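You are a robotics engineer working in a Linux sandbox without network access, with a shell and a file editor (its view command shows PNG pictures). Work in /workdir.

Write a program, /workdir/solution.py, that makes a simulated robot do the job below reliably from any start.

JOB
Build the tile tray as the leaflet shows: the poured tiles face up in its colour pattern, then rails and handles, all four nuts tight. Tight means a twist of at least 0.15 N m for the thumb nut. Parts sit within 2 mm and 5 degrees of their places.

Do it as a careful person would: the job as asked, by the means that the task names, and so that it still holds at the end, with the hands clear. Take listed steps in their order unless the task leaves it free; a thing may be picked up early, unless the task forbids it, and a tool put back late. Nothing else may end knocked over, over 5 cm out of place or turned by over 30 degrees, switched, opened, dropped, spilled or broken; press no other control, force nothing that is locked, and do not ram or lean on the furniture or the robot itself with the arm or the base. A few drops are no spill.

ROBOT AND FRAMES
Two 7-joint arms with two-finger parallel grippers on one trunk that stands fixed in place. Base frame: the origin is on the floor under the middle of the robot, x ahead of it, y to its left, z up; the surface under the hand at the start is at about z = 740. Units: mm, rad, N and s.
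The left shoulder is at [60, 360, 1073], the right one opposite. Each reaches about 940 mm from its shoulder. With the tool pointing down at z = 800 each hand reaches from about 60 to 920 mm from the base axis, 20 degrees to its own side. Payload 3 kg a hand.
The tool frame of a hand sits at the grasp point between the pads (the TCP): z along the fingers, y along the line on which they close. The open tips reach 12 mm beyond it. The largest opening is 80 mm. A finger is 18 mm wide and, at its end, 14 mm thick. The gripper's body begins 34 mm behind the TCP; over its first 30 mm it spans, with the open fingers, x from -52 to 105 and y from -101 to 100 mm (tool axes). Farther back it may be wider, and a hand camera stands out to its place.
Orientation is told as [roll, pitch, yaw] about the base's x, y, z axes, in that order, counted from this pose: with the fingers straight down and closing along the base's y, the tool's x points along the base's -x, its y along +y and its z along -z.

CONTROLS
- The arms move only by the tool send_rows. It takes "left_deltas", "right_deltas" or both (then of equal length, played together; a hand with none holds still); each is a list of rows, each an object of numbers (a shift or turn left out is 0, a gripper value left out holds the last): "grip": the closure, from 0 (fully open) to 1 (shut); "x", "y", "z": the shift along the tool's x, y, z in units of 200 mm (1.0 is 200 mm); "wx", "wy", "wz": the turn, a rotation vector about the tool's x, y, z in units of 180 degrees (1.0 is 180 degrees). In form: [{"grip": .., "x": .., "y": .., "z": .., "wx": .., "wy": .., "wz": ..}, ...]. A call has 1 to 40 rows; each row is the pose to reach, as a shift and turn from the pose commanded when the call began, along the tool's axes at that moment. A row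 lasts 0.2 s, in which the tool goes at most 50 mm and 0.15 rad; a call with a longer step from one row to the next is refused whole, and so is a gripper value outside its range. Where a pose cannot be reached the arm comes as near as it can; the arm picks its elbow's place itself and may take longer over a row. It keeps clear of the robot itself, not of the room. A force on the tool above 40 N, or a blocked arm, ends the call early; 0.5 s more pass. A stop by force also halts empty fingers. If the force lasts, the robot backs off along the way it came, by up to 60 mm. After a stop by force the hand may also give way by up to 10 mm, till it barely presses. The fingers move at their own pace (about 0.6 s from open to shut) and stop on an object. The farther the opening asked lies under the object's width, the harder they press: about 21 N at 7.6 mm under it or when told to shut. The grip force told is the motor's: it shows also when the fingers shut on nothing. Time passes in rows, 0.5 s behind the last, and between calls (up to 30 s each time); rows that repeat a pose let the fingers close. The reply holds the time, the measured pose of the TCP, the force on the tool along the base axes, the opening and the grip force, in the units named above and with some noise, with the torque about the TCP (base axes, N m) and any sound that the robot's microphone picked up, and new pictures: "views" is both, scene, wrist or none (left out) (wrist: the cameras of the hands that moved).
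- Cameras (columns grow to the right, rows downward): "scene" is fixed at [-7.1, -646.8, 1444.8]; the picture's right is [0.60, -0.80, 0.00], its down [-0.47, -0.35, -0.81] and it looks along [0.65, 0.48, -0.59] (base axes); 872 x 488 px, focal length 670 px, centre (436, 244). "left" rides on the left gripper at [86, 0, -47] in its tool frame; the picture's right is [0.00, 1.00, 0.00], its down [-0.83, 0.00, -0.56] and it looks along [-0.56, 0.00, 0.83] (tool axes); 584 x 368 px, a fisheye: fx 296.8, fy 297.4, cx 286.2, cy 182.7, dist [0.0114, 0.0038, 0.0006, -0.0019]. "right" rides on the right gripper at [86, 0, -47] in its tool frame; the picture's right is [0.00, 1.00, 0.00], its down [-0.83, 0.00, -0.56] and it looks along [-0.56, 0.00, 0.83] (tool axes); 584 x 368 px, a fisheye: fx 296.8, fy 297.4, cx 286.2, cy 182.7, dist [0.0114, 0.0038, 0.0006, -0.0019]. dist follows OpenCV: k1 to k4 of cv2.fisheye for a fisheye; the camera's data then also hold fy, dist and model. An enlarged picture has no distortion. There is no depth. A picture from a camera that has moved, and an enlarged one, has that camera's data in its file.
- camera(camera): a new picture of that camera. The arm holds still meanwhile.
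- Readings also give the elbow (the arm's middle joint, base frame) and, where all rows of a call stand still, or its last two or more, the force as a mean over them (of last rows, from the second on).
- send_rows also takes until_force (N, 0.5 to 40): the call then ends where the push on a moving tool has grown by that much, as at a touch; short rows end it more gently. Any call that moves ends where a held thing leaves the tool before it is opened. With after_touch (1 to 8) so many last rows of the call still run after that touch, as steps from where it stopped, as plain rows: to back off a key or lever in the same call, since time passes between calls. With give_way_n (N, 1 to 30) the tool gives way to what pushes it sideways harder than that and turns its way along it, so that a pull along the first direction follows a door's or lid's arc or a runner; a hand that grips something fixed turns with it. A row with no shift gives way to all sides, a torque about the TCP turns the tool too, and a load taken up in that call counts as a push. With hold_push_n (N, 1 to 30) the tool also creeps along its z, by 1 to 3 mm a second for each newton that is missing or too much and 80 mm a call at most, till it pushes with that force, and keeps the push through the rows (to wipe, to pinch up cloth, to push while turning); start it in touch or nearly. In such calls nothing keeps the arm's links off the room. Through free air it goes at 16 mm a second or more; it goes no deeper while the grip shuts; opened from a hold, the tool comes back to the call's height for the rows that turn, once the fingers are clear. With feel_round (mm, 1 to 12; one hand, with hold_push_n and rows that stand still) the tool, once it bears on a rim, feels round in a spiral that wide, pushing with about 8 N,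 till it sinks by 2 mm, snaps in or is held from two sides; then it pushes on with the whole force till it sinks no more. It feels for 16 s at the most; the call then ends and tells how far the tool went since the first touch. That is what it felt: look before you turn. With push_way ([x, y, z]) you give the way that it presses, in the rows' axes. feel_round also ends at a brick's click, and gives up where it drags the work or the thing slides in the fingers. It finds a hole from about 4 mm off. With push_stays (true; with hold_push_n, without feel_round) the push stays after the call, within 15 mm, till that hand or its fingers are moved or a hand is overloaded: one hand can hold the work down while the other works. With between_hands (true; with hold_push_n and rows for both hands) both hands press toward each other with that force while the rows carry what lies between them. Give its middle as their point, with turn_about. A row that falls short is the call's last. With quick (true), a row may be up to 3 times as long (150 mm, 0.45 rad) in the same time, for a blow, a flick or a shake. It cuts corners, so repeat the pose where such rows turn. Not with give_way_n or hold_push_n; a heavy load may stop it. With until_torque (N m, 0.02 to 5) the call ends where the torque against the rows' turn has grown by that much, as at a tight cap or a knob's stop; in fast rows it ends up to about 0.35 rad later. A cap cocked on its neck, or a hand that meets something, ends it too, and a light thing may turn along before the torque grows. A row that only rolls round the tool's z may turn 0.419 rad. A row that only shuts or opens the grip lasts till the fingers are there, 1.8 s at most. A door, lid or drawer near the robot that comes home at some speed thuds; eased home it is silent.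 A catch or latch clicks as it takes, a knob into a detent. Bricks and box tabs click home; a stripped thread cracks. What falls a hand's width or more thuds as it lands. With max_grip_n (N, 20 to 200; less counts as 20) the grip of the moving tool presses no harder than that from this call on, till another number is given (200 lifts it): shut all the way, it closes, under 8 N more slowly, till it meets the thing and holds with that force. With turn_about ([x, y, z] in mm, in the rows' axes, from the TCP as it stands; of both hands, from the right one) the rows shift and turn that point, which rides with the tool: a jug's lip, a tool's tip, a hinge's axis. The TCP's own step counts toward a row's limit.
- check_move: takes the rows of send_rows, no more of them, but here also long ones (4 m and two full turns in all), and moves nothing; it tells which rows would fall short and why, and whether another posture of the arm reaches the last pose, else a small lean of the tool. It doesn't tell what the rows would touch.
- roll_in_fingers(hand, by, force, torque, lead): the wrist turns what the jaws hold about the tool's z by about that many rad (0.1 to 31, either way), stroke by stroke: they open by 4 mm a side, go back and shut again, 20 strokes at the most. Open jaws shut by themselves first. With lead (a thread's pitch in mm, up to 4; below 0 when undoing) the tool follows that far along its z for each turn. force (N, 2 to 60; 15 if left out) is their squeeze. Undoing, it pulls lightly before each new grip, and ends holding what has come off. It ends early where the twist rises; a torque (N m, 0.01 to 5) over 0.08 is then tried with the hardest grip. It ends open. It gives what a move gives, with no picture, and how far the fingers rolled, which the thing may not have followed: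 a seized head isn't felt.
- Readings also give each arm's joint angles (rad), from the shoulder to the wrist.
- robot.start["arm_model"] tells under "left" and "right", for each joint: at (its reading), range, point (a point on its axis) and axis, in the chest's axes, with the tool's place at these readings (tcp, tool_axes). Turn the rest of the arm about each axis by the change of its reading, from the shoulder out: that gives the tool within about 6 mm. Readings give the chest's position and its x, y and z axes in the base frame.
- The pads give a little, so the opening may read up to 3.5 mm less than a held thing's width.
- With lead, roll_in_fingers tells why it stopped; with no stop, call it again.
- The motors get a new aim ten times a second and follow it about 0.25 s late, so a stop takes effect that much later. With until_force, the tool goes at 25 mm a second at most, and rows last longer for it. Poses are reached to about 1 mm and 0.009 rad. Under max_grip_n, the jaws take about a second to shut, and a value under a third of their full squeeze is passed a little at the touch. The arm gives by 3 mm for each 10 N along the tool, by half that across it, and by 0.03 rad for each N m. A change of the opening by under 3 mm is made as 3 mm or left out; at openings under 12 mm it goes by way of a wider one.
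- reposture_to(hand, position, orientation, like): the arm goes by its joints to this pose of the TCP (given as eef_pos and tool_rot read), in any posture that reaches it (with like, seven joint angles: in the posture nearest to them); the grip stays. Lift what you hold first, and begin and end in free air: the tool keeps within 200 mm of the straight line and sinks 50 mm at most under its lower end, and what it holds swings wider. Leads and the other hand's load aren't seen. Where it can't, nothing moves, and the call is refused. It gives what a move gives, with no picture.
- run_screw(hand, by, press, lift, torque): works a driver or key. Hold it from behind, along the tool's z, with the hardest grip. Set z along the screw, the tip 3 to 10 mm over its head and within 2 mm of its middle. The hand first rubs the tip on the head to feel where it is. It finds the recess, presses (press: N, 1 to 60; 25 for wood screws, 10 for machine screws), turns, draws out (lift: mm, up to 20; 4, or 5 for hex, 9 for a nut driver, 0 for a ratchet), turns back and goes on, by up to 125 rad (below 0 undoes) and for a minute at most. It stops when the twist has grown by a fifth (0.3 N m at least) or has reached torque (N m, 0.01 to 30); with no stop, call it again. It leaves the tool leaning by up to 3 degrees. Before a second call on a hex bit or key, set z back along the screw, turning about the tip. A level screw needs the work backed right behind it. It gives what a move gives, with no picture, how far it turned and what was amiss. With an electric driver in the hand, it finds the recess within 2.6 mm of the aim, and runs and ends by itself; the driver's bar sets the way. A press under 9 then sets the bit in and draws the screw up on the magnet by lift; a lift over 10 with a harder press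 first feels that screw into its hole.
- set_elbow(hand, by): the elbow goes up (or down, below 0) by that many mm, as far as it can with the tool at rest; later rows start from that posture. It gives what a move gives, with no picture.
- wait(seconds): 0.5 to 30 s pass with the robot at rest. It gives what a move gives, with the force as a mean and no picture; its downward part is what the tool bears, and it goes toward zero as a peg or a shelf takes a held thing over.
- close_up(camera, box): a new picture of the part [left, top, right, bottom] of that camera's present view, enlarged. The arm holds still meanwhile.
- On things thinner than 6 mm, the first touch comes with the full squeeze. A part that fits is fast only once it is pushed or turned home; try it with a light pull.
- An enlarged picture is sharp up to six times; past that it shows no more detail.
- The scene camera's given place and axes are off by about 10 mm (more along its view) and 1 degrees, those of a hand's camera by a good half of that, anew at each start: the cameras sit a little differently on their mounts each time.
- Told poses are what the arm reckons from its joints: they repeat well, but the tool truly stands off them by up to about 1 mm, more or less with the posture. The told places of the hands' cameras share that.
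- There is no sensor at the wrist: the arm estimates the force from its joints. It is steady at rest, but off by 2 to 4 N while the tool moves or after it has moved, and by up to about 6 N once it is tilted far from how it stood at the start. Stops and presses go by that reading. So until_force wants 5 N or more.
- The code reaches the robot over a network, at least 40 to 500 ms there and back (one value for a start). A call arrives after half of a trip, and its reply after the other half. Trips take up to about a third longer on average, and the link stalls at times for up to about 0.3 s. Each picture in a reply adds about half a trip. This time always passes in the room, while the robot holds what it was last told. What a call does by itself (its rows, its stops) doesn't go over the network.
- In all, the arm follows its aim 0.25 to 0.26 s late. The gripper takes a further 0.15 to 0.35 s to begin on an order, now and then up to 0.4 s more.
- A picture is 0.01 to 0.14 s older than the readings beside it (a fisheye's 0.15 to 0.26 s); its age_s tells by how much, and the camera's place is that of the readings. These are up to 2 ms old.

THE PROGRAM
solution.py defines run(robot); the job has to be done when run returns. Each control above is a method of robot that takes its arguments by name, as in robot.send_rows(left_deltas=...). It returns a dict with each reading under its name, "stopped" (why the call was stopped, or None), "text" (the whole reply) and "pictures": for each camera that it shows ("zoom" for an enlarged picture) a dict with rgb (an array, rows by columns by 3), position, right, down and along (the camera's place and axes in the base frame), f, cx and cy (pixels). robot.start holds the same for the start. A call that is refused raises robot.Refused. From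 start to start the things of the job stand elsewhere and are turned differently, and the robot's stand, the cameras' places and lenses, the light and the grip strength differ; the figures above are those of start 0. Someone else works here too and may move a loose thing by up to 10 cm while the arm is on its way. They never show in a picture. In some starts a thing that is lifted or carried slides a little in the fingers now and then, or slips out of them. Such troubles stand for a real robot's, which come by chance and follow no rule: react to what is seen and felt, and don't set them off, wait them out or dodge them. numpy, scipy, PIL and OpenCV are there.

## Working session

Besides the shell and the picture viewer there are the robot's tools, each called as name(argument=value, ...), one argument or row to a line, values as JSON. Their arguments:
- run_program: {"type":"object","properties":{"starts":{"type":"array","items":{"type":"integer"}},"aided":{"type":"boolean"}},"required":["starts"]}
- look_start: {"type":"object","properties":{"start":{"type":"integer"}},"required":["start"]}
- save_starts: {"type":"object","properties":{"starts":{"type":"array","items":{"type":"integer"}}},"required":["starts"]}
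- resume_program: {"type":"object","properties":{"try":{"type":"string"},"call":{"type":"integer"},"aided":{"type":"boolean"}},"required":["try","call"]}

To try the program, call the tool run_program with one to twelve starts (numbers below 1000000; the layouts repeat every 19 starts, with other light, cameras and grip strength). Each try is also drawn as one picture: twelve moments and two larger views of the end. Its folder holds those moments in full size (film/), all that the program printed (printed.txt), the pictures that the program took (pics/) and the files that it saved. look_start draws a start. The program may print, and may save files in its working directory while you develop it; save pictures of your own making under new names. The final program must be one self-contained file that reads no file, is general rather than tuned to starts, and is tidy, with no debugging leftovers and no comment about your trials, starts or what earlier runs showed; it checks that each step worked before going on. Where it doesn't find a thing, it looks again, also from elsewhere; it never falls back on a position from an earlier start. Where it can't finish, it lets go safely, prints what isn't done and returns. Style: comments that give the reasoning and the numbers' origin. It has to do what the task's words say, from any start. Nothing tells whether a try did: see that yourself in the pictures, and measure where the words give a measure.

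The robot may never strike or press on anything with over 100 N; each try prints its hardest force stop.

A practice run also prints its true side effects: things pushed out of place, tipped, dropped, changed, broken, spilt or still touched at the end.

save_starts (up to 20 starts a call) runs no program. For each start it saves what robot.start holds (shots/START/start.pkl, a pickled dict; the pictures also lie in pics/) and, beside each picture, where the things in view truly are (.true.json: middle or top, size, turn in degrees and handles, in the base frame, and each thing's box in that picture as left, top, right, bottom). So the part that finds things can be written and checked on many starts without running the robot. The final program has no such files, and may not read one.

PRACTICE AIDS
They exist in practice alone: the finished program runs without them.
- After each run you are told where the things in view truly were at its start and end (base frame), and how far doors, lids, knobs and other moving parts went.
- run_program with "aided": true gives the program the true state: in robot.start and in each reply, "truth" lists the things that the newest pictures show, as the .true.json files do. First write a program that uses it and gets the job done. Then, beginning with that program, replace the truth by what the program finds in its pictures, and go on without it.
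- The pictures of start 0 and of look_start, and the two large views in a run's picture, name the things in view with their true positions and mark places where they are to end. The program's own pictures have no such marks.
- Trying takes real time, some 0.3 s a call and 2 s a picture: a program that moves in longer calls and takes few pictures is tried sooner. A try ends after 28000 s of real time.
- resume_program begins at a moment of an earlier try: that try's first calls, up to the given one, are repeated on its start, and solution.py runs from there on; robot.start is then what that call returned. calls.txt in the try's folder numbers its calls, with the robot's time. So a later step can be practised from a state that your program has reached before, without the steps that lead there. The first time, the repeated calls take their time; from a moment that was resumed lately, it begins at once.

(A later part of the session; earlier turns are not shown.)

```bash
cd /workdir; sed -n 420,760p src/g_job.py
```

```text
    def shift(self, move):
        """Carries out a Move or a Drag."""
        if move is None:
            raise Mishap("a part can't be gripped where it lies")
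        if isinstance(move, Drag):
            note('drag', move.thing.kind, move.arm.name, move.thing.pose[:3, 3], move.shift, 'cost', move.cost)  # dbg
            before = move.thing.pose
            self.approach(move.arm, move.thing, move.tool)
            self.push(move._replace(tool=shifted(move.tool, (move.thing.pose - before)[:3, 3])))
            self.glance(move.arm)
        else:
            self.pick(move.grip)
            self.set_down(move.grip.arm, move.takers, move.reserved)

    def slide_tray(self, places):
        """One step toward a spot where the arms reach all of these places."""
        table = self.table
        grip, goal, in_the_way = self.planner.tray_move(places)
        note('tray move', goal[:3, 3], np.degrees(yaw_of(goal)), [thing.kind for thing in in_the_way])  # dbg
        if in_the_way:
            reserved = [(SHAPES["tray"], pose) for pose in between(table.tray.pose, goal)]
            self.shift(self.planner.freeing_move(in_the_way, self.arms, reserved))
            return
        arm, way = grip.arm, inverse(grip.pose) @ grip.tool
        self.planner.trying = grip.tool
        self.travel(arm, raised(grip.tool, 130), OPEN)
        self.glance(arm)
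        self.measure_tray(arm.zoom(box(table.tray.pose, 270, 220, STUD_TOP)))
        if any(swept(table.tray.pose, goal, thing.points) for thing in table.loose):
            return
        self.close_on(arm, table.tray.pose @ way, grip.opening, BAR_WIDTH + 1)
        blocked = arm.send([pose @ way for pose in between(table.tray.pose, goal)[1:]], 8, until_force=20)
        table.tray.pose = arm.pose @ inverse(way)
        arm.set_gap(grip.opening)
        arm.move(raised(arm.aim, 130), raised(arm.aim, 130), step=30)
        arm.set_gap(OPEN)
        self.measure_tray(arm.zoom(box(table.tray.pose, 290, 240, STUD_TOP)))
        if blocked:
            raise Mishap(blocked)

    # -- mounting

    def line_up(self, arm, place):
        """Brings the held part to where one picture shows both it and its place; returns the
        tool's pose with the part seated. A bar would hide its studs, so it waits beside the tray."""
        table, handling = self.table, HANDLING[place.kind]
        for _ in range(3):
            _, seat = self.planner.seat(arm, arm.held, place, table.relief(2), leeway=3)
            if seat is None:
                raise Mishap("the part can't be mounted as it is held")
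            way, tool = inverse(table.tray.pose) @ seat, seat @ inverse(arm.held)
            outward = unit(seat[:3, 3] - apply(table.tray.pose, UP * place.z))
            self.planner.trying = tool
            height = 36 if place.kind in COLOURS else handling.entry + 14  # clear of the studs
            self.hover(arm, shifted(tool, outward * 35 * is_bar(place.kind) + UP * height))
            size = (200, 150) if is_bar(place.kind) else (110, 110)
            view = arm.zoom(np.vstack([box(level(*tool[:2, 3], seat[2, 3], yaw_of(seat)), *size, 0),
                                       apply(arm.pose @ arm.held, CORNERS[place.kind])]))
            before = arm.held
            self.measure_held(arm, view)
            held = SHAPES[place.kind], view.tool @ arm.held
            self.measure_tray(view, held)
            if place.kind not in COLOURS:
                self.measure_stud(view, held)
            if displacement(place.kind, before, arm.held) < 2.2 and apart(table.tray.pose @ way, seat) < 6:
                break
        return table.tray.pose @ way @ inverse(arm.held)

    def lower(self, arm, place, tool):
        """Lowers a tile or a bar by feel till it may be let go; tells whether it got there."""
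        handling, held = HANDLING[place.kind], arm.held
        drop = min(self.planner.drop(self.table.relief(2), place.kind, tool), handling.drop)
        arm.move(*(raised(tool, handling.entry + extra) for extra in (10, 10, 5)), step=20)
        # A bar's end that misses its stud hardly pushes back: it tips in the fingers, which only a picture shows.
        for height in sorted({max(handling.entry - 12, drop), drop}, reverse=True):
            arm.feel(raised(tool, height), 5, 7)
            note('  lowered', height, *dpose(raised(tool, height), arm.pose, True))  # dbg
            # A bar that has sunk a little in the fingers arrives early.
            if arm.pose[2, 3] > tool[2, 3] + height + (4.5 if is_bar(place.kind) and height == drop else 2):
                return False
            # Each move lands with a new small error: a tile that hangs off centre gets another try.
            for _ in range(3 * (place.kind in COLOURS)):
                if apart(arm.pose, tool) < 0.6:
                    break
                arm.move(raised(tool, height + 3), raised(tool, height), step=3)
                note('  again', *dpose(raised(tool, height), arm.pose, True))  # dbg
            # Over the tray a bar's ends are measured to 4 mm; one that misses its stud is left 12 mm behind.
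            self.measure_held(arm, self.held_view(arm))
            if displacement(place.kind, held, arm.held) > (7 if is_bar(place.kind) else 2.2):
                return False
        return True

    @staticmethod
    def start_nut(arm, tool):
        """Sets a nut on its stud. A centred one sinks 3 mm over the tip, one that misses under 1 mm."""
        top = raised(tool, HANDLING["nut"].entry)
        arm.move(raised(top, 3), step=10)
        arm.feel(raised(top, -8), 1, 5)
        note('  nut', *dpose(top, arm.pose, True))  # dbg
        return arm.pose[2, 3] < top[2, 3] - 2 and apart(arm.pose, top) < 1.3

    def tighten(self, arm, place):
        """Runs a nut down its 6 turns of thread (1 mm each) to a twist of 0.25 N m. The wrist feels
        a twist only to 0.1 N m, so a stop counts when a second try confirms it. Failing that, it goes
        on for 3 more turns: even the weakest grip slips on a seated nut only at over 0.2 N m."""
        rolled, twisted = 0, False
        seated = TABLE_Z + place.z + HANDLING["nut"].tips + TIP  # the TCP's height on the seated nut
        for _ in range(16):
            reply = arm.call("roll_in_fingers", hand=arm.name, by=6 if twisted else 19, force=30, torque=0.25, lead=1.0)
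            note('  rolled', reply.get('fingers rolled'), reply['stopped'], arm.pose[:3, 3], arm.wrist, arm.swing)  # dbg
            why = reply["stopped"] or ""
            if "nothing" in why:  # the nut has left the fingers
                break
            confirming, twisted = twisted, "twist" in why or "too hard" in why
            rolled += max(reply["fingers rolled"], 3 * twisted)
            # A twist at a stroke's end can run the wrist into its stop and swing the elbow down.
            if arm.at_stop or why and not twisted:
                arm.set_gap(NUT_WIDTH + 10)  # first, lest the nut be undone
                arm.unwind(8)
                arm.call("set_elbow", hand=arm.name, by=300)
            if rolled > 57 or confirming and twisted and reply["fingers rolled"] < 1.5:
                self.tight.add(place)
                break
            arm.forget_aim()
            if arm.aim[2, 3] > seated + 1.5:  # the strokes carry the hand up the nut, where it grips less
                arm.move(raised(arm.aim, seated - arm.aim[2, 3]))
        arm.forget_aim()
        arm.set_gap(NUT_WIDTH + 12)

    def mount(self, grip, place):
        """Takes a part to its place."""
        arm = grip.arm
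        self.pick(grip)
        # Where a held nut sits along the pads is the least sure: further tries allow for that.
        for along in (0, 1.8, -1.8) if place.kind == "nut" else (0, 0):
            tool = self.line_up(arm, place) @ frame((along, 0, 0))
            if self.start_nut(arm, tool) if place.kind == "nut" else self.lower(arm, place, tool):
                break
            arm.move(raised(tool, HANDLING[place.kind].entry + 14), step=10)
        else:
            raise Mishap("the part won't go into its place")
        self.take_off(arm)
        self.table.built.append(place)
        if place.kind == "nut":
            self.tighten(arm, place)
        else:
            arm.set_gap(HANDLING[place.kind].width + 8)
        arm.move(raised(arm.aim, 25), step=25)

    # -- checking

    def inspect(self, place):
        """Looks at a mounted part; returns its pose, or None if it isn't there."""
        table, kind = self.table, place.kind
        seat = table.tray.pose @ place.pose
        view = self.side_view(kind, seat)
        self.measure_tray(view, (SHAPES[kind], seat), without=place)
        seat, around = table.tray.pose @ place.pose, table.bodies(place)
        fits = [fit(view, SHAPES[kind], seat, around, visible(kind, MOUNTED * wide), spans)
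                for wide, spans in ((1, (3, 1.5, 1)), (2, (16, 8, 4, 2, 1)))]
        pose, support = fits[int(fits[1][1] > fits[0][1] + 0.05)]
        likeness = table.sight(view, Thing(kind, pose), around)[1]
        note('  seated', support, likeness, displacement(kind, seat, pose), *dpose(seat, pose), fits[1][1])  # dbg
        # Seen from outside, a rail's dark side hardly stands out from the board's: a quarter of its edges show.
        return pose if support > (0.15 if likeness > 0.85 else 0.4) and likeness > 0.5 else None

    def is_seated(self, place, pose):
        """A seated tile's corners are measured up to 2.5 mm off their places, a bar's up to 4.5 mm.
        A tile that hangs on a ridge has a corner 6 mm up, and a bar on a stud's top 13 mm or more."""
        seat = self.table.tray.pose @ place.pose
        if pose is None:
            return False
        if place.kind == "nut":
            return apart(pose, seat) < 3 and (pose - seat)[2, 3] < 2.5
        return displacement(place.kind, seat, pose) < (7.5 if is_bar(place.kind) else 3.8)

    def check(self, place):
        """Tells whether a mounted part is as it should be; if not, takes one step to mend that."""
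        table, planner = self.table, self.planner
        pose = self.inspect(place)
        if not self.is_seated(place, pose):  # a second look, before good work is undone
            planner.failed.append(planner.trying)
            pose = self.inspect(place)
        if self.is_seated(place, pose) and (place.kind != "nut" or place in self.tight):
            return True
        self.mended[place] += 1
        print('mending', PLACES.index(place), place.kind)  # dbg
        seat, thing = table.tray.pose @ place.pose, Thing(place.kind, pose, on_top=True)
        if pose is not None and place.kind == "nut" and apart(pose, seat) < 3:
            if self.mended[place] > 4:
                raise Unfinished("a nut won't run down its stud")
            self.tight.discard(place)
            grip = planner.best_grip(thing, place)
            if grip is None:
                raise Mishap("the nut can't be gripped on its stud")
            self.travel(grip.arm, raised(grip.tool, 40))
            self.close_on(grip.arm, grip.tool, grip.opening, NUT_WIDTH)
            self.tighten(grip.arm, place)
            grip.arm.move(raised(grip.arm.aim, 25), step=25)
            return False
        if pose is not None and self.may_nudge(place, pose):
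            shift = (seat - pose)[:3, 3] * (1, 1, 0)
            if drag := planner.fingertip(thing, shift + 1.5 * unit(shift), table.relief(1, place)):
                self.hover(drag.arm, raised(drag.tool, 30))
                self.push(drag)
                return False
        table.built.remove(place)
        self.tight.discard(place)
        if pose is None:
            raise Mishap("the part isn't in its place")
        table.loose.append(thing)
        return False

    def may_nudge(self, place, pose):
        """Whether a tile lies so near to its pocket that it will fall in when slid toward it."""
        seat = self.table.tray.pose @ place.pose
        return (place.kind in COLOURS and self.mended[place] <= 4
                and displacement(place.kind, seat, nearest(place.kind, pose, seat)) < 14)

    # -- the order of work

    def advance(self, place):
        """One step toward filling a place; tells whether it is done."""
        table, planner = self.table, self.planner
        if place in table.built:
            return self.check(place)
        things = [thing for thing in table.loose if thing.kind == place.kind]
        seat = table.tray.pose @ place.pose
        dropped_in = [thing for thing in things if self.may_nudge(place, thing.pose)
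                      or self.is_seated(place, nearest(place.kind, thing.pose, seat))]
        on_tray = [thing for thing in table.loose if thing.on_top]
        fallen = [thing for thing in table.loose if thing.kind in FALLEN]
        open_places = [other for other in PLACES if other not in table.built]
        if dropped_in:
            table.loose.remove(dropped_in[0])
            table.built.append(place)
        elif on_tray:
            self.shift(planner.freeing_move(on_tray, planner.takers(place)))
        elif fallen:
            if grip := planner.best_grip(fallen[0]):
                (self.set_upright if is_bar(grip.thing.kind) else self.tumble)(grip)
            else:
                self.shift(planner.freeing_move(fallen[:1], self.arms))
        elif not things:
            self.search(place.kind)
            if not any(part_of(thing.kind) == place.kind for thing in table.loose):
                raise Mishap(f"no {place.kind} part is to be seen")
        elif not planner.workable(open_places):
            self.slide_tray(open_places)
        elif grip := planner.mounting_grip(place):
            self.mount(grip, place)
        else:
            self.shift(planner.freeing_move(things, planner.takers(place)))
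        return False

    def recover(self, afresh):
        """Frees the hands and looks at everything anew; `afresh`, it first forgets the loose parts."""
        for arm in self.arms:
            arm.call("wait", seconds=0.5)
            arm.forget_aim()
            if arm.at_stop:
                arm.unwind(2)
            if arm.thing and arm.holds(HANDLING[arm.thing.kind].width):
                arm.move(raised(arm.aim, 35), step=15)
                self.set_down(arm, self.arms)
                continue
            if arm.thing:
                self.take_off(arm)
            elif arm.readings[arm.name + "_grip_force"] > 5 and arm.gap > 3:
                arm.set_gap(arm.gap + 8)
            if arm.aim[2, 3] < TABLE_Z + 120:
                arm.move(raised(arm.aim, 60), step=20)
        if afresh:
            self.table.loose.clear()
        self.survey()
        for kind in self.table.missing():  # a slipped part may lie on the tray, in the way of the next one
            self.search(kind)

    def fill(self, place):
        """Works on a place till its part has passed inspection."""
        note('=== PLACE', PLACES.index(place), place.kind)  # dbg
        trouble, mishaps = None, 0
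        for _ in range(50):
            try:
                if trouble:
                    self.recover(afresh=mishaps % 5 == 0)  # so much trouble hints at a misjudged part
                    trouble = None
                self.planner.trying = None
                self.arms[0].robot.checkpoint(self)  # dbg
                if self.advance(place):
                    return
            except Mishap as mishap:
                trouble, mishaps = mishap, mishaps + 1
                print('mishap at', PLACES.index(place), place.kind, str(mishap)[:70])  # dbg
                note('!!! MISHAP', mishap)  # dbg
                if self.planner.trying is not None:
                    self.planner.failed.append(self.planner.trying)
                if mishaps > 12:
                    break
        raise Unfinished(trouble or "no way was found to bring the next part to its place")

    def retire(self):
        """Lays down what is still held and takes both hands away."""
        for arm in self.arms:
            for _ in range(3):
                try:
                    if arm.thing:
                        self.set_down(arm, self.arms)
                    self.park(arm)
                    break
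                except (Mishap, Unfinished) as trouble:
                    print(f"The {arm.name} hand couldn't be put away: {trouble}")
                    self.planner.failed.append(self.planner.trying if self.planner.trying is not None else arm.aim)


def run(robot):
    robot = Rec(robot)  # dbg
    job, places = Job(robot), list(PLACES)
    try:
        if not robot.restore(job):  # dbg
          job.get_bearings()
        places = places[max(len(job.table.built) - 1, 0) + robot.done:] if job.table.built else places  # dbg
        while places:
            robot.done = 0; robot.place = places[0]  # dbg
            job.fill(places[0])
            places.pop(0)
    except Exception as trouble:  # whatever the cause, the hands still have to be put away
        print(f"Not finished: {trouble}. Still to be mounted: {dict(Counter(place.kind for place in places))}")
        __import__('traceback').print_exc(file=__import__('sys').stdout)  # dbg
    job.retire()
    robot.save()  # dbg
```

```bash
cd /workdir; sed -n 433,620p runs/051_start349/trace.txt | cut -c1-190 | grep -v "camera camer\|wait secon" | head -150
```

```text
## === PLACE 7 magenta
## checkpoint 292 real 382
## pick magenta left [760.88 120.   740.  ] cost 0.22 lean 0.00 swing 0.33
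293 send_rows left_=6 (0.9) 393.6 [761.2, 120.4, 829.4] [0.001, 0.0, -1.579] [1.0, -0.2, -1.2] 79.9 0.0
295 close_up camer=left box=[207, 115, 358, 239] (0.8)
##   part True [759.77 120.37 739.62] -90.04 moved [-1.11  0.37 -0.38]
296 send_rows left_=1 (0.6) 395.3 [761.0, 120.2, 829.5] [0.001, 0.0, -1.579] [0.9, -0.2, -1.2] 63.7 0.1
297 send_rows left_=2 (0.4) 396.3 [759.7, 120.3, 774.6] [0.002, 0.002, -1.571] [1.2, -1.2, -1.6] 63.7 0.0
298 send_rows left_=3 until=9 (0.7) 397.8 [759.3, 120.9, 754.3] [0.002, 0.002, -1.571] [1.7, -0.8, -2.5] 63.7 0.0
299 send_rows left_=1 (0.9) 399.5 [759.3, 120.9, 754.4] [0.002, 0.002, -1.571] [1.8, -0.8, -2.4] 47.0 37.5
300 close_up camer=left box=[164, 228, 409, 355] (1.1)
##   picked 0.88 [-0.24  0.41 -0.06] [-0.  0.  0.]
301 send_rows left_=4 (1.1) 401.1 [759.4, 120.9, 789.3] [0.002, 0.002, -1.571] [0.6, 0.5, -2.6] 47.0 37.6
302 close_up camer=left box=[165, 227, 410, 355] (1.4)
##   held 0.96 0.96 [-0.04  0.01  0.08] [ 0.  3. -0.]
303 send_rows left_=9 (1.9) 403.4 [602.2, 39.6, 804.8] [0.005, 0.0, -1.468] [0.3, -1.6, -1.8] 13.5 0.1 stopped in row 7 (left hand): the held thing left the tool; the commanded pose is now t
## !!! MISHAP stopped in row 7 (left hand): the held thing left the tool; the commanded pose is now the measured one
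305 send_rows left_=3 (0.7) 405.8 [602.1, 40.0, 864.7] [0.005, 0.0, -1.468] [1.1, -0.9, -1.7] 0.0 29.6
307 send_rows left_=12 (1.6) 410.0 [699.8, 249.7, 1069.2] [-0.002, 0.103, -0.004] [0.2, -1.3, -3.1] 14.0 0.0
309 send_rows left_=6 (1.1) 412.1 [599.7, 430.0, 1070.2] [-0.001, 0.197, 0.0] [0.8, -2.6, -1.9] 14.0 0.1
311 send_rows left_=6 (1.2) 414.2 [469.8, 269.1, 1070.3] [0.0, 0.246, 0.001] [-0.3, -1.5, -2.2] 14.0 0.0
313 send_rows left_=9 (1.5) 416.9 [639.6, 540.7, 1069.5] [-0.004, 0.0, -0.002] [0.1, -0.6, -2.7] 14.0 0.1
314 send_rows right=8 (1.7) 419.3 [700.1, -250.1, 1069.4] [0.002, 0.101, -0.003] [-0.9, 1.2, -1.7] 14.0 0.1
316 send_rows right=6 (1.2) 421.4 [599.5, -430.4, 1070.1] [0.004, 0.201, 0.002] [-1.4, 0.5, 1.0] 14.0 0.0
318 send_rows right=6 (1.6) 423.5 [470.0, -269.4, 1070.5] [-0.004, 0.25, -0.004] [-0.8, -0.7, -1.1] 14.0 0.0
##     confirm magenta [640.32  46.02 756.01] 0.18 0.91 1.00 1.00
## survey True {}
## checkpoint 319 real 417
## drag magenta left [640.32  46.02 756.01] [ 10.85 -27.97   0.  ] cost 0.00
320 send_rows right=11 (3.2) 429.2 [654.3, 42.3, 838.9] [-0.003, 0.002, -0.031] [-0.8, -1.7, -1.7] 79.9 0.2
321 close_up camer=right box=[108, 25, 484, 258] (1.6)
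322 send_rows right=15 (2.9) 433.4 [640.7, -540.0, 1069.8] [0.0, 0.0, -0.002] [-0.9, 0.1, -0.5] 79.9 0.0
323 send_rows left_=14 (2.2) 437.0 [642.3, 45.6, 851.2] [0.003, -0.002, 0.003] [0.1, 0.6, -2.0] 79.9 0.1
##     confirm magenta [640.03  45.78 757.18] 0.14 0.84 1.00 1.00
325 close_up camer=left box=[213, 110, 364, 227] (1.3)
##     confirm magenta [640.12  45.86 755.85] 0.17 0.64 1.00 0.97
##   part True [640.12  45.86 755.85] -1.92 moved [-0.2  -0.16 -0.16]
326 send_rows left_=1 (1.2) 439.3 [642.4, 45.8, 851.0] [0.002, -0.002, 0.003] [0.3, 0.4, -2.1] 0.0 27.2
327 send_rows left_=3 (0.9) 440.5 [642.0, 45.6, 785.3] [0.002, -0.002, 0.003] [0.8, -1.7, -0.5] 0.0 26.6
328 send_rows left_=9 until=6 (2.0) 442.4 [642.1, 45.8, 780.2] [0.003, -0.002, 0.003] [2.3, 0.0, -1.9] 0.0 27.5 stopped in row 6 (left hand): the force on the tool changed by as much as was 
329 send_rows left_=6 (2.6) 444.2 [649.7, 28.4, 778.6] [0.001, 0.002, 0.001] [0.7, -0.5, -2.1] 0.0 0.0 stopped in row 6 (left hand): the force on the tool passed its limit at 40 N (the readi
330 send_rows left_=4 (1.5) 445.6 [649.1, 29.6, 858.4] [0.003, 0.0, 0.001] [0.3, -0.4, -2.6] 0.0 0.1
331 send_rows left_=1 (0.9) 447.2 [649.4, 29.8, 858.9] [0.003, 0.0, 0.001] [0.6, 0.2, -2.6] 79.9 0.1
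## !!! MISHAP stopped in row 6 (left hand): the force on the tool passed its limit at 40 N (the readings are from after the stop); the commanded pose is now the measured one
333 send_rows left_=3 (1.0) 449.6 [649.0, 29.9, 918.1] [0.001, 0.0, 0.001] [1.4, -0.7, -2.5] 79.9 0.1
335 send_rows left_=8 (1.7) 453.1 [699.7, 249.7, 1070.0] [0.002, 0.096, 0.0] [-0.1, -1.5, -2.2] 13.8 0.1
337 send_rows left_=6 (1.1) 455.3 [599.2, 429.5, 1069.6] [-0.002, 0.197, 0.002] [-0.1, -1.7, -1.1] 13.8 0.0
339 send_rows left_=6 (1.2) 457.4 [469.0, 269.6, 1070.3] [0.002, 0.25, 0.0] [-1.6, -2.3, -2.9] 13.8 0.0
341 send_rows left_=9 (2.9) 460.1 [640.2, 539.7, 1068.6] [-0.002, 0.004, 0.003] [1.7, -2.0, -3.1] 13.8 0.0
342 send_rows right=8 (1.8) 462.4 [699.8, -249.6, 1070.0] [-0.005, 0.101, -0.003] [-0.9, -0.1, -1.7] 13.5 0.1
344 send_rows right=6 (1.4) 464.6 [600.1, -430.8, 1069.6] [0.002, 0.199, 0.004] [-1.2, 1.6, -2.4] 13.5 0.1
346 send_rows right=6 (1.1) 466.6 [469.7, -270.3, 1069.4] [-0.002, 0.25, 0.0] [-2.8, 0.2, 1.1] 13.5 0.0
##     confirm magenta [643.31  37.63 746.23] 0.18 0.85 1.00 1.00
## survey True {}
## checkpoint 347 real 465
## !!! MISHAP a part can't be gripped where it lies
350 send_rows right=7 (1.2) 473.4 [699.8, -249.4, 1070.9] [0.003, 0.101, 0.004] [-0.2, 0.4, -2.4] 13.5 0.0
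352 send_rows right=6 (1.6) 475.5 [599.9, -429.9, 1070.3] [0.002, 0.197, 0.0] [-1.8, 0.5, -2.2] 13.5 0.1
354 send_rows right=6 (1.3) 477.5 [469.6, -269.7, 1070.2] [-0.002, 0.248, -0.003] [0.9, -0.1, -4.1] 13.5 0.0
356 send_rows right=9 (1.5) 480.3 [640.1, -539.6, 1069.9] [0.003, -0.002, 0.004] [-1.8, 0.1, -1.1] 13.5 0.1
357 send_rows left_=8 (1.3) 482.6 [699.0, 249.2, 1070.6] [0.004, 0.099, -0.005] [-0.1, -1.9, -2.2] 13.8 0.1
359 send_rows left_=6 (1.6) 484.8 [599.7, 430.2, 1069.4] [-0.002, 0.201, 0.002] [0.0, -1.1, -0.1] 13.8 0.1
361 send_rows left_=6 (1.3) 486.9 [469.7, 269.8, 1069.9] [0.0, 0.246, 0.0] [0.9, -2.2, -0.9] 13.8 0.0
##     confirm magenta [643.54  38.07 747.66] 0.15 0.88 1.00 1.00
## survey True {}
## checkpoint 362 real 490
## !!! MISHAP a part can't be gripped where it lies
365 send_rows left_=7 (1.4) 493.6 [699.6, 249.4, 1070.5] [0.002, 0.1, -0.002] [-0.4, -2.4, -2.4] 13.8 0.0
367 send_rows left_=6 (1.6) 495.8 [599.3, 430.1, 1069.5] [-0.002, 0.201, -0.002] [-0.1, -3.0, -1.6] 13.8 0.0
369 send_rows left_=6 (1.3) 497.8 [469.8, 270.0, 1070.4] [0.003, 0.249, 0.004] [0.2, -0.2, -1.6] 13.8 0.1
371 send_rows left_=9 (2.0) 500.5 [640.3, 540.6, 1069.2] [-0.005, 0.003, -0.003] [-0.3, -1.4, -3.7] 13.8 0.0
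372 send_rows right=8 (1.7) 502.9 [701.7, -249.8, 1069.9] [-0.005, 0.103, -0.005] [-0.6, 0.3, -0.5] 13.5 0.1
374 send_rows right=6 (1.1) 505.1 [600.4, -429.9, 1069.7] [0.0, 0.205, -0.007] [-1.3, 0.0, -1.8] 13.5 0.0
376 send_rows right=6 (1.6) 507.1 [469.4, -269.3, 1069.6] [0.001, 0.248, 0.003] [-1.7, 1.7, -2.6] 13.5 0.0
##     confirm magenta [643.23  36.54 747.99] 0.18 0.84 1.00 1.00
## survey True {}
## checkpoint 377 real 513
## !!! MISHAP a part can't be gripped where it lies
380 send_rows right=7 (1.6) 513.9 [700.5, -251.2, 1069.7] [0.002, 0.103, 0.0] [-1.3, -0.3, -0.6] 13.5 0.1
382 send_rows right=6 (2.2) 516.0 [599.3, -430.2, 1070.1] [-0.002, 0.201, -0.004] [-2.9, -0.4, -1.4] 13.5 0.0
384 send_rows right=6 (1.4) 518.2 [469.7, -269.3, 1070.4] [0.0, 0.248, 0.0] [-1.1, 0.1, -0.4] 13.5 0.1
386 send_rows right=9 (2.3) 520.8 [639.9, -541.0, 1070.1] [0.0, 0.0, -0.003] [-2.4, -0.1, -2.6] 13.5 0.2
387 send_rows left_=8 (2.4) 523.2 [701.3, 249.9, 1068.8] [0.002, 0.098, 0.003] [0.9, -0.5, -1.6] 13.8 0.1
389 send_rows left_=6 (1.7) 525.4 [599.6, 429.8, 1070.1] [0.0, 0.201, -0.002] [0.6, -2.3, -2.2] 13.8 0.0
391 send_rows left_=6 (1.2) 527.6 [469.9, 269.6, 1069.4] [0.004, 0.25, 0.004] [1.1, -2.7, -3.2] 13.8 0.0
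##     confirm magenta [641.27  44.11 754.85] 0.22 0.91 1.00 1.00
## survey True {}
## checkpoint 392 real 544
## !!! MISHAP a part can't be gripped where it lies
395 send_rows left_=7 (1.6) 537.0 [700.8, 249.8, 1068.6] [-0.005, 0.103, 0.002] [0.7, -1.7, -2.6] 13.8 0.1
397 send_rows left_=6 (1.3) 539.1 [600.5, 429.7, 1070.5] [0.0, 0.201, -0.003] [0.2, -2.1, -2.5] 13.8 0.0
399 send_rows left_=6 (1.4) 541.2 [469.6, 270.1, 1070.8] [0.004, 0.246, 0.002] [0.4, -0.6, -2.4] 13.8 0.0
401 send_rows left_=9 (2.5) 544.0 [640.3, 540.5, 1070.4] [0.0, 0.005, -0.002] [0.0, -0.8, -2.9] 13.8 0.1
402 send_rows right=8 (1.9) 546.5 [699.8, -249.5, 1069.8] [0.002, 0.096, 0.002] [-2.7, 1.4, -0.9] 13.5 0.1
404 send_rows right=6 (1.4) 548.6 [599.8, -430.2, 1069.8] [-0.002, 0.199, 0.002] [0.1, 2.6, -1.9] 13.5 0.0
406 send_rows right=6 (1.4) 550.7 [469.7, -270.1, 1070.2] [-0.003, 0.248, -0.003] [0.9, -0.3, -1.1] 13.5 0.0
##     confirm magenta [642.64  43.07 754.83] 0.21 0.95 1.00 1.00
## survey True {}
## checkpoint 407 real 572
## !!! MISHAP a part can't be gripped where it lies
410 send_rows right=7 (1.7) 557.5 [700.0, -249.2, 1069.0] [0.002, 0.103, 0.0] [-1.1, 0.5, -1.8] 13.5 0.1
412 send_rows right=6 (1.5) 559.6 [600.9, -430.5, 1069.7] [0.002, 0.197, -0.002] [0.0, 1.1, -1.8] 13.5 0.2
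414 send_rows right=6 (1.8) 561.6 [469.3, -269.8, 1070.3] [-0.002, 0.255, 0.003] [-3.0, -0.3, -0.3] 13.5 0.0
416 send_rows right=9 (2.4) 564.4 [640.9, -539.6, 1069.4] [0.0, 0.004, -0.002] [-0.6, 1.0, -0.9] 13.5 0.2
417 send_rows left_=8 (2.1) 566.7 [700.3, 250.0, 1070.2] [0.002, 0.096, 0.002] [0.4, 0.1, -2.5] 13.8 0.0
419 send_rows left_=6 (1.3) 568.7 [599.5, 430.1, 1070.0] [-0.003, 0.199, 0.003] [0.8, -2.1, -0.9] 13.8 0.0
421 send_rows left_=6 (2.0) 570.8 [469.8, 270.4, 1069.5] [0.002, 0.247, 0.002] [0.0, 0.2, -0.5] 13.8 0.1
##     confirm magenta [642.88  42.3  754.82] 0.19 0.92 1.00 1.00
## survey True {}
## checkpoint 422 real 599
## drag magenta left [642.88  42.3  754.82] [ 14.49 -26.27   0.  ] cost 0.00
423 send_rows left_=10 (4.2) 576.4 [658.6, 43.4, 837.9] [0.002, 0.002, 0.107] [-1.0, 0.3, -0.6] 79.9 0.0
424 close_up camer=left box=[103, 30, 471, 250] (1.6)
425 send_rows left_=3 (0.8) 577.9 [644.5, 42.1, 850.3] [-0.002, -0.002, 0.262] [0.9, -0.2, -2.0] 79.9 0.0
##     confirm magenta [642.25  43.25 755.77] 0.17 0.86 1.00 0.97
427 close_up camer=left box=[223, 105, 372, 229] (1.7)
##     confirm magenta [642.37  43.56 756.09] 0.17 0.58 1.00 0.97
##   part True [642.37  43.56 756.09] 6.53 moved [-0.52  1.26  1.26]
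428 send_rows left_=1 (1.8) 580.4 [644.1, 42.4, 849.9] [-0.002, -0.002, 0.26] [0.5, 0.0, -2.9] 0.0 29.3
429 send_rows left_=3 (1.0) 581.6 [643.9, 44.3, 786.7] [-0.002, -0.002, 0.26] [0.0, 0.8, -1.3] 0.0 29.1
430 send_rows left_=9 until=6 (2.4) 583.6 [644.3, 43.9, 779.5] [-0.002, 0.0, 0.26] [2.2, 0.4, -2.5] 0.0 29.4 stopped in row 7 (left hand): the force on the tool changed by as much as was ask
431 send_rows left_=6 (2.9) 585.4 [657.7, 17.9, 777.3] [0.003, 0.0, 0.26] [-1.5, 2.1, 5.6] 0.0 28.9
432 send_rows left_=4 (1.7) 586.8 [658.4, 17.6, 855.7] [-0.002, -0.002, 0.26] [1.0, -1.6, -1.7] 0.0 29.4
433 send_rows left_=1 (1.3) 588.5 [658.5, 17.7, 855.7] [-0.002, -0.002, 0.26] [0.9, -1.5, -1.5] 79.7 0.1
##     confirm magenta [647.26  17.5  757.25] 0.20 0.28 1.00 0.41
##     confirm magenta [645.21  43.58 754.83] 0.15 0.83 1.00 1.00
## checkpoint 434 real 623
## drag magenta left [645.21  43.58 754.83] [  3.03 -29.85   0.  ] cost 0.00
```

```bash
cd /workdir; cat src/b_parts.py; ls runs/051_start349/ runs/051_start349/pics | head -30; cat dev/m3.py; cat dev/plan.py
```

```text
# ----------------------------------------------------------------------------
# The kit, as measured in calibrated close-ups. Each part's origin is the middle of
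# its underside, with x along its length.
# ----------------------------------------------------------------------------

TABLE_Z = 740.0
FLOOR = 12.0                 # the base board's top over the table: 10 mm on 2 mm feet
PITCH = 53.0                 # of the pockets; 4 mm ridges leave 49 mm for a 48 mm tile
STUD_X, STUD_Y, STUD_TOP = 119.0, 93.0, 41.0
TILE_WIDTH, TILE_HEIGHT = 48.0, 8.4
RAIL_HEIGHT, HANDLE_HEIGHT, HANDLE_FOOT, BAR_WIDTH = 16.0, 35.5, 4.0, 18.0
NUT_WIDTH, NUT_HEIGHT = 21.0, 15.0
STUDS = [level(end * STUD_X, side * STUD_Y, 0) for end, side in ((-1, 1), (1, -1), (1, 1), (-1, -1))]
TIP = 12.0                   # the fingertips reach this far beyond the TCP

# The leaflet's rows in the order of its steps 2 to 4, each from left to right. Half a turn
# of the tray gives the same pattern, so either long side may count as the back.
PATTERN = (("orange", "magenta", "teal", "purple"),
           ("magenta", "teal", "teal", "magenta"),
           ("purple", "teal", "magenta", "orange"))
COLOURS = ("orange", "magenta", "teal", "purple")


def tray_shape():
    floor = FLOOR - 0.2
    shape = [prism(rectangle(257.8, 204.2), 1.7, floor, "wood")]
    ridge = np.array([[-2, 0], [2, 0], [2, 4.2], [1, 5.9], [-1, 5.9], [-2, 4.2]]) + [0, floor]
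    for line in np.arange(-2, 2.1) * PITCH:
        shape.append(extruded(ridge + [line, 0], 1, -1.5 * PITCH - 2, 1.5 * PITCH + 2, "white"))
    for line in np.arange(-1.5, 1.6) * PITCH:
        shape.append(extruded(ridge + [line, 0], 0, -2 * PITCH - 2, 2 * PITCH + 2, "white"))
    for end in (-1, 1):
        shape.append(prism(rectangle(19, 166, end * 119.3), floor, FLOOR + 14.5, "walnut"))
    return shape + [solid.moved(stud) for stud in STUDS for solid in stud_shape()]


def stud_shape():
    outline = circle(6.0, count=12)
    return [prism(outline, FLOOR - 0.2, STUD_TOP - 1.7, "steel"),
            prism(outline, STUD_TOP - 1.7, STUD_TOP - 0.2, "steel", taper=0.6)]


def tile_shape(colour):
    corner = np.array([[24, 21.8], [23.35, 23.35], [21.8, 24]])
    outline = np.vstack([corner @ turn((0, 0, quarter * np.pi / 2))[:2, :2].T for quarter in range(4)])
    return [prism(outline, 0.2, TILE_HEIGHT - 0.6, "white"), prism(outline, TILE_HEIGHT - 0.6, TILE_HEIGHT, colour)]


def rail_shape():
    holes = [prism(circle(7.6, end * STUD_X, 0, 16), -0.02, RAIL_HEIGHT - 0.08, "hole") for end in (-1, 1)]
    return [prism(rectangle(257.6, 17.7), 0, RAIL_HEIGHT - 0.1, "walnut"), *holes]


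def handle_shape():
    shape = [prism(rectangle(100, 17.8), HANDLE_HEIGHT - 5, HANDLE_HEIGHT, "strap")]
    for end in (-1, 1):
        riser = np.array([[59.9, HANDLE_FOOT], [53.9, HANDLE_FOOT], [42.8, 34.5], [49.8, 34.5]]) * [end, 1]
        shape.append(prism(rectangle(47.6, 17.8, end * 77.7), 0, HANDLE_FOOT, "strap"))
        shape.append(extruded(riser, 1, -8.9, 8.9, "strap"))
    return shape


def nut_shape():
    return [prism(circle(19.8, count=24), 0, 0.5, "brass", taper=20.8 / 19.8),
            prism(circle(20.8, count=24), 0.5, 12.8, "brass"), prism(circle(17.8, count=24), 12.8, 15, "brass")]


def leaflet_shape(lean):
    """The sheet, 420 x 300 mm, with the room above its stand's foot, which reaches 195 mm back.
    The origin is the middle of its lower edge, y points backwards."""
    return [extruded([[0, 0], [195, 0], [195, 5], [300 * np.sin(lean), 300 * np.cos(lean)]], 0, -210, 210, "paper")]


@lru_cache(maxsize=None)
def finger_shape(gap):
    """What the hand hides from its own camera, in the tool's frame and a little oversize."""
    shape = [prism(rectangle(90, 210), -90, -31, "robot")]
    pad = np.array([[0, 12.3], [15, 12.3], [15, -7], [0, -7]])
    shank = np.array([[8, -3], [15, -3], [28, -20], [28, -40], [8, -40]])
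    for side, profile in itertools.product((-1, 1), (pad, shank)):
        shape.append(extruded((profile + [gap / 2, 0]) * [side, 1], 0, -11, 11, "robot"))
    return shape


SHAPES = {"tray": tray_shape(), "rail": rail_shape(), "handle": handle_shape(), "nut": nut_shape(),
          "leaflet": leaflet_shape(np.radians(25)), **{colour: tile_shape(colour) for colour in COLOURS}}
# A part that slips from the fingers may land on another face, and then counts as a kind of its own:
# the part that it is, and that part's pose in its frame. A fallen handle's origin lies between its
# feet, and a fallen nut's cap faces along x.
FALLEN = {
    "fallen rail": ("rail", frame((0, -RAIL_HEIGHT / 2, 8.85), turn((-np.pi / 2, 0, 0)))),
    "fallen handle": ("handle", frame((0, -HANDLE_FOOT / 2, 8.9), turn((-np.pi / 2, 0, 0)))),
    "fallen nut": ("nut", frame((-NUT_HEIGHT / 2, 0, 10.4), turn((0, np.pi / 2, 0)))),
    "upturned nut": ("nut", frame((0, 0, NUT_HEIGHT), turn((0, np.pi, 0)))),
}
SHAPES.update({fallen: [solid.moved(pose) for solid in SHAPES[kind]] for fallen, (kind, pose) in FALLEN.items()})
CORNERS = {kind: np.vstack([solid.corners for solid in shape]) for kind, shape in SHAPES.items()}


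def part_of(kind):
    return FALLEN[kind][0] if kind in FALLEN else kind


def is_bar(kind):
    return part_of(kind) in ("rail", "handle")


@lru_cache(maxsize=None)
def masking_shape(kind):
    """A box, 4 mm oversize, that covers a held part in pictures."""
    length, width, height = CORNERS[kind].max(0)
    return [prism(rectangle(2 * length + 8, 2 * width + 8), -4, height + 4, "robot")]


class Place(namedtuple("Place", "kind x y z yaw")):
    """Where a part belongs, in the tray's frame."""

    @property
    def pose(self):
        return level(*self[1:])


# In the leaflet's order: the tiles row by row, the side rails, the handles, the nuts.
PLACES = (
    [Place(colour, (column - 1.5) * PITCH, (1 - row) * PITCH, FLOOR, 0)
     for row, colours in enumerate(PATTERN) for column, colour in enumerate(colours)]
    + [Place("rail", 0, side * STUD_Y, FLOOR, 0) for side in (1, -1)]
    + [Place("handle", end * STUD_X, 0, FLOOR + RAIL_HEIGHT, np.pi / 2) for end in (-1, 1)]
    + [Place("nut", *stud[:2, 3], FLOOR + RAIL_HEIGHT + HANDLE_FOOT, 0) for stud in STUDS])


@lru_cache(maxsize=None)
def assembly(places):
    """The tray with the parts of these places, as one shape."""
    return SHAPES["tray"] + [solid.moved(place.pose) for place in places for solid in SHAPES[place.kind]]
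runs/051_start349/:
calls.txt
film
film.png
log.pkl
pics
printed.txt
solution.py
trace.txt

runs/051_start349/pics:
000_left.json
000_left.png
000_right.json
000_right.png
000_scene.json
000_scene.png
003_left.json
003_left.png
006_left.json
006_left.png
008_left.json
008_left.png
012_right.json
012_right.png
014_right.json
014_right.png
016_right.json
016_right.png
019_zoom.json
from lib import *
ims=[]
for a in sys.argv[1:]:
    name,ns=a.split(':'); r=Replay(name,1)
    for n in map(int,ns.split(',')):
        im=cv2.imread(r.files[n]); k=340/max(im.shape[:2]); im=cv2.resize(im,None,fx=k,fy=k,interpolation=cv2.INTER_AREA); cv2.putText(im,str(n),(3,14),0,0.5,(255,255,255),1); ims.append(im)
mont(ims,4)
from lib import *
def job_at(name,n=None):
    r=Replay(name); n=n or max(r.states); job=Job(Rec(r)); put_state(job,r.states[n]); return job,r,n
```

```bash
cd /workdir; dev/py dev/m3.py 051_start349:321,325,424,427,524,528
```

```text
(no output)
```

View /workdir/view/a.png

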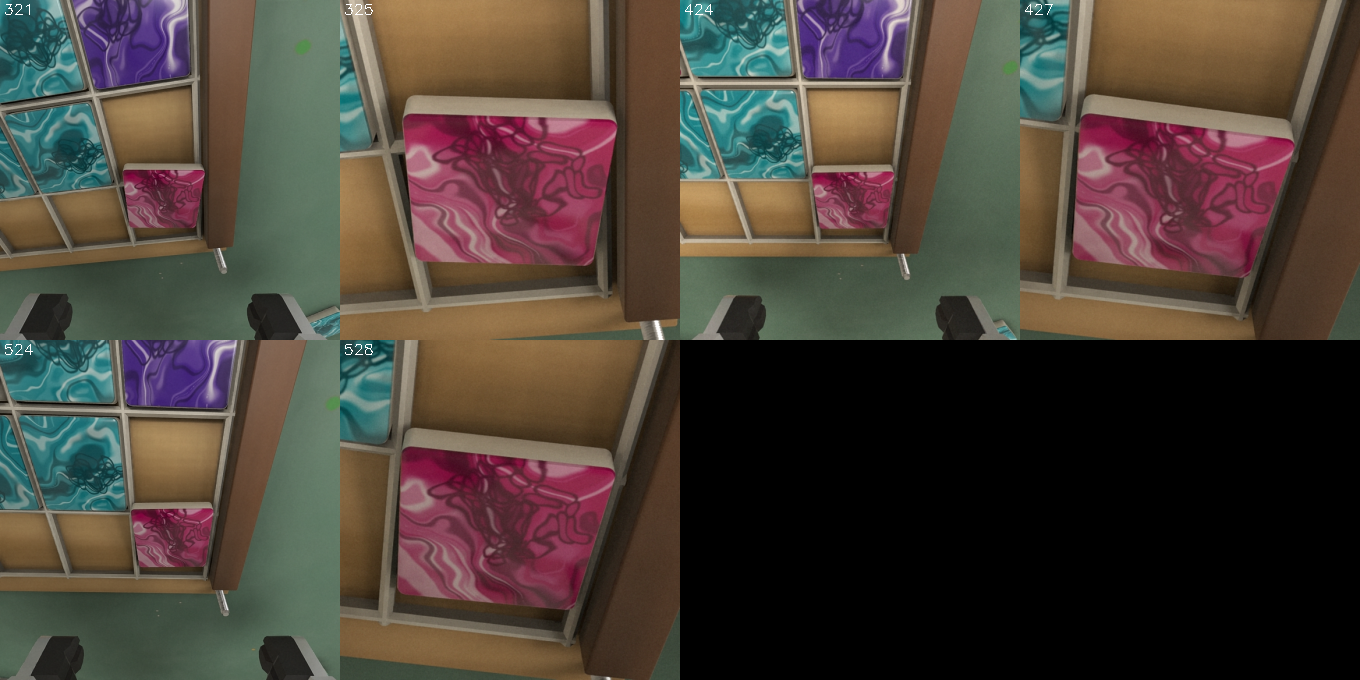

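```bash
cd /workdir; sed -n 1,150p src/d_table.py
```

```text
# ----------------------------------------------------------------------------
# Finding things
# ----------------------------------------------------------------------------

def ringed(z, length, width, x=0.0, y=0.0, ring=7.0, share=1.0):
    """A top face, and with a negative weight the band round it."""
    inner, outer = length * width, (length + 2 * ring) * (width + 2 * ring)
    against = 0.5 / (outer - inner)
    return [(z, rectangle(length, width, x, y), share * (1 + against * inner)),
            (z, rectangle(length + 2 * ring, width + 2 * ring, x, y), -share * against * outer)]


# What a thing looks like from above: (height, outline, weight) patches, and the yaws to try (degrees).
TEMPLATES = {
    "tray": (ringed(FLOOR, 258, 204, ring=12), range(0, 180, 4)),
    "leaflet": ([(0, rectangle(410, 20, 0, 12), 1.0), (0, rectangle(410, 14, 0, -9), -0.7),
                 (0, rectangle(14, 12, -224, 2), -0.3), (0, rectangle(14, 12, 224, 2), -0.3)], range(-136, -43, 2)),
    "rail": (ringed(RAIL_HEIGHT, 258, 18, ring=9), range(0, 180, 2)),
    "handle": (ringed(HANDLE_HEIGHT, 100, 18, share=0.5) + ringed(HANDLE_FOOT, 42, 18, 81, share=0.25)
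               + ringed(HANDLE_FOOT, 42, 18, -81, share=0.25), range(0, 180, 3)),
    "nut": (ringed(NUT_HEIGHT - 1, 17, 17, ring=9), [0]),
    **{colour: (ringed(TILE_HEIGHT, TILE_WIDTH, TILE_WIDTH), range(0, 90, 6)) for colour in COLOURS},
    "fallen rail": (ringed(BAR_WIDTH, 258, 16, ring=9), range(0, 180, 2)),
    "fallen handle": (ringed(BAR_WIDTH - 1, 100, 5, 0, 31, 12, 0.5) + ringed(BAR_WIDTH - 1, 44, 4, 80, 0, 12, 0.25)
                      + ringed(BAR_WIDTH - 1, 44, 4, -80, 0, 12, 0.25), range(0, 360, 2)),
    # From afar these pass for upright nuts: a close-up tells them apart.
    "fallen nut": (ringed(NUT_WIDTH - 2, 12, 12), []),
    "upturned nut": (ringed(NUT_HEIGHT - 1, 17, 17), []),
}
# The materials that speak for a thing: its own first, then those that blur and glare turn it into.
MARKS = {
    "tray": {"wood": 1, "walnut": 1, "orange": 1, "white": 0.6, "magenta": 0.8, "teal": 0.8, "purple": 0.8},
    "leaflet": {"white": 1},
    "rail": {"walnut": 1, "white": 0.6, "wood": 0.6},
    "handle": {"strap": 1, "white": 0.5},
    "nut": {"brass": 1, "wood": 0.6, "orange": 0.5},
    "orange": {"orange": 1, "wood": 0.8, "walnut": 0.5, "white": 0.3},
    **{colour: {colour: 1, "white": 0.3} for colour in ("magenta", "teal", "purple")},
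}
CELL = 3.0     # mm, of the plans in which templates are matched
RANGE = 640.0  # farther off, a fisheye's pixel covers over 2 mm and the view is too flat


@lru_cache(maxsize=None)
def kernels(kind, degrees):
    """A template turned by a yaw, as one correlation kernel for each height."""
    patches = TEMPLATES[kind][0]
    turned = [outline @ turn((0, 0, np.radians(degrees)))[:2, :2].T / CELL for _, outline, _ in patches]
    half = np.ceil(np.abs(np.vstack(turned)).max(0)).astype(int) + 1
    layers = {}
    for (z, _, weight), outline in zip(patches, turned):
        fine = np.zeros((2 * half[::-1] + 1) * 4, np.float32)
        cv2.fillConvexPoly(fine, np.round((outline + half + 0.5) * 4 - 0.5).astype(np.int32), 1)
        patch = cv2.resize(fine, None, fx=0.25, fy=0.25, interpolation=cv2.INTER_AREA)
        layers[z] = layers.get(z, 0) + patch * (weight / patch.sum())
    return layers


def plan(views, masks, low, high, z):
    """The mean of the views' masks, drawn from above at one height. NaN marks hidden pixels."""
    x, y = np.meshgrid(np.arange(low[0], high[0], CELL), np.arange(low[1], high[1], CELL))
    total, count = np.zeros((2, *x.shape), np.float32)
    for view, mask in zip(views, masks):
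        pixels = view.project(np.stack([x, y, np.full_like(x, z)], -1)).astype(np.float32)
        values = cv2.remap(mask.astype(np.float32), pixels[..., 0], pixels[..., 1], cv2.INTER_LINEAR)
        seen = view.shows(pixels) & ~np.isnan(values)
        total += np.where(seen, values, 0)
        count += seen
    return total / np.maximum(count, 1)


def matches(views, masks, kind, least):
    """Poses on the table at which a thing's template scores at least so much, the best first."""
    patches, yaws = TEMPLATES[kind]
    spots = np.vstack([view.on_level(np.argwhere(mask[::3, ::3] > 0.55)[:, ::-1] * 3, TABLE_Z + patches[0][0])
                       for view, mask in zip(views, masks)])[:, :2]
    if len(spots) < 4 or not yaws:
        return []
    low, high = spots.min(0) - 30, spots.max(0) + 30
    plans = {z: plan(views, masks, low, high, TABLE_Z + z) for z in kernels(kind, 0)}
    if plans[patches[0][0]].sum() * CELL ** 2 < least * cv2.contourArea(patches[0][1].astype(np.float32)):
        return []
    best, best_yaw = np.zeros((2, *plans[patches[0][0]].shape))
    for yaw in yaws:
        score = sum(cv2.filter2D(plans[z], -1, kernel, borderType=cv2.BORDER_CONSTANT)
                    for z, kernel in kernels(kind, yaw).items())
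        best_yaw[score > best] = yaw
        best = np.maximum(best, score)
    peaks = np.argwhere((best >= least) & (best == ndimage.maximum_filter(best, 7)))
    return [level(*(low + CELL * peak[::-1]), TABLE_Z, np.radians(best_yaw[tuple(peak)]))
            for peak in sorted(peaks, key=lambda peak: -best[tuple(peak)])[:12]]


@lru_cache(maxsize=None)
def face_points(kind):
    """Points spread over a thing's top faces."""
    steps = np.linspace(-0.8, 0.8, 5)
    return np.array([[*(outline.mean(0) + (outline[2] - outline.mean(0)) * (a, b)), z]
                     for z, outline, weight in TEMPLATES[kind][0] if weight > 0 for a in steps for b in steps])


def marked(view, kind):
    """For each pixel how much it speaks for a kind of thing."""
    return np.array([MARKS[part_of(kind)].get(name, 0.0) for name in PALETTE], np.float32)[view.materials]


def rail_kind(view, thing, around):
    """Which way a rail lies: its outline hardly tells, but a hole on top is a third as bright as the wood at most."""
    darkest = []
    for end in (-1, 1):
        spots = apply(thing.pose, (np.mgrid[-20:5, -4:5, :1].reshape(3, -1).T + (STUD_X, 0, RAIL_HEIGHT)) * (end, 1, 1))
        pixels, depth = view.project(spots), cast([*around, *view.hand], view.eye, unit(spots - view.eye))[0]
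        if view.shows(pixels).all() and (depth > np.linalg.norm(spots - view.eye, axis=1)).all():
            red = view.colours(pixels[None])[0, :, 0]
            darkest.append(np.percentile(red, 6) / np.median(red))
    note('  hole', '/'.join('%.2f' % x for x in darkest) or '-')  # dbg
    return thing.kind if not darkest else "rail" if min(darkest) < 0.65 else "fallen rail"


def nut_lie(view, thing):
    """A nut's kind and pose by the middle of its top: there an upturned one has its dark hole, and a
    fallen one flutes along its axis, with slopes over 0.0055 where a cap's shading stays under 0.004."""
    spots = np.mgrid[-7:7.1:0.25, -7:7.1:0.25, :1].T[0]
    radius = np.linalg.norm(spots, axis=-1)
    pixels = view.project(apply(thing.pose, spots + UP * CORNERS[thing.kind][:, 2].max()))
    light = np.log(view.colours(pixels)[..., 1] + DARK)
    dy, dx = np.gradient(ndimage.gaussian_filter(light, 1) - ndimage.gaussian_filter(light, 3))
    flutes = np.mean((dx + 1j * dy)[radius < 4.5] ** 2)  # squared, the slopes on both flanks add up
    note('  lie', np.median(light[radius < 2.5]) - np.percentile(light[abs(radius - 6) < 1], 25), 100 * abs(flutes) ** 0.5)  # dbg
    if np.median(light[radius < 2.5]) < np.percentile(light[abs(radius - 6) < 1], 25) - 0.35:
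        return "upturned nut", thing.pose
    if abs(flutes) > 0.0047 ** 2:
        return "fallen nut", thing.pose @ level(0, 0, 0, wrap(np.angle(flutes) / 2 + np.pi / 2, np.pi))
    return "nut", thing.pose


class Thing:
    """Something that lies level on the table, or else `on_top` of other things."""

    def __init__(self, kind, pose, on_top=False):
        self.kind, self.pose, self.on_top = kind, pose, on_top

    @property
    def body(self):
        return SHAPES[self.kind], self.pose

    @property
    def corners(self):
```

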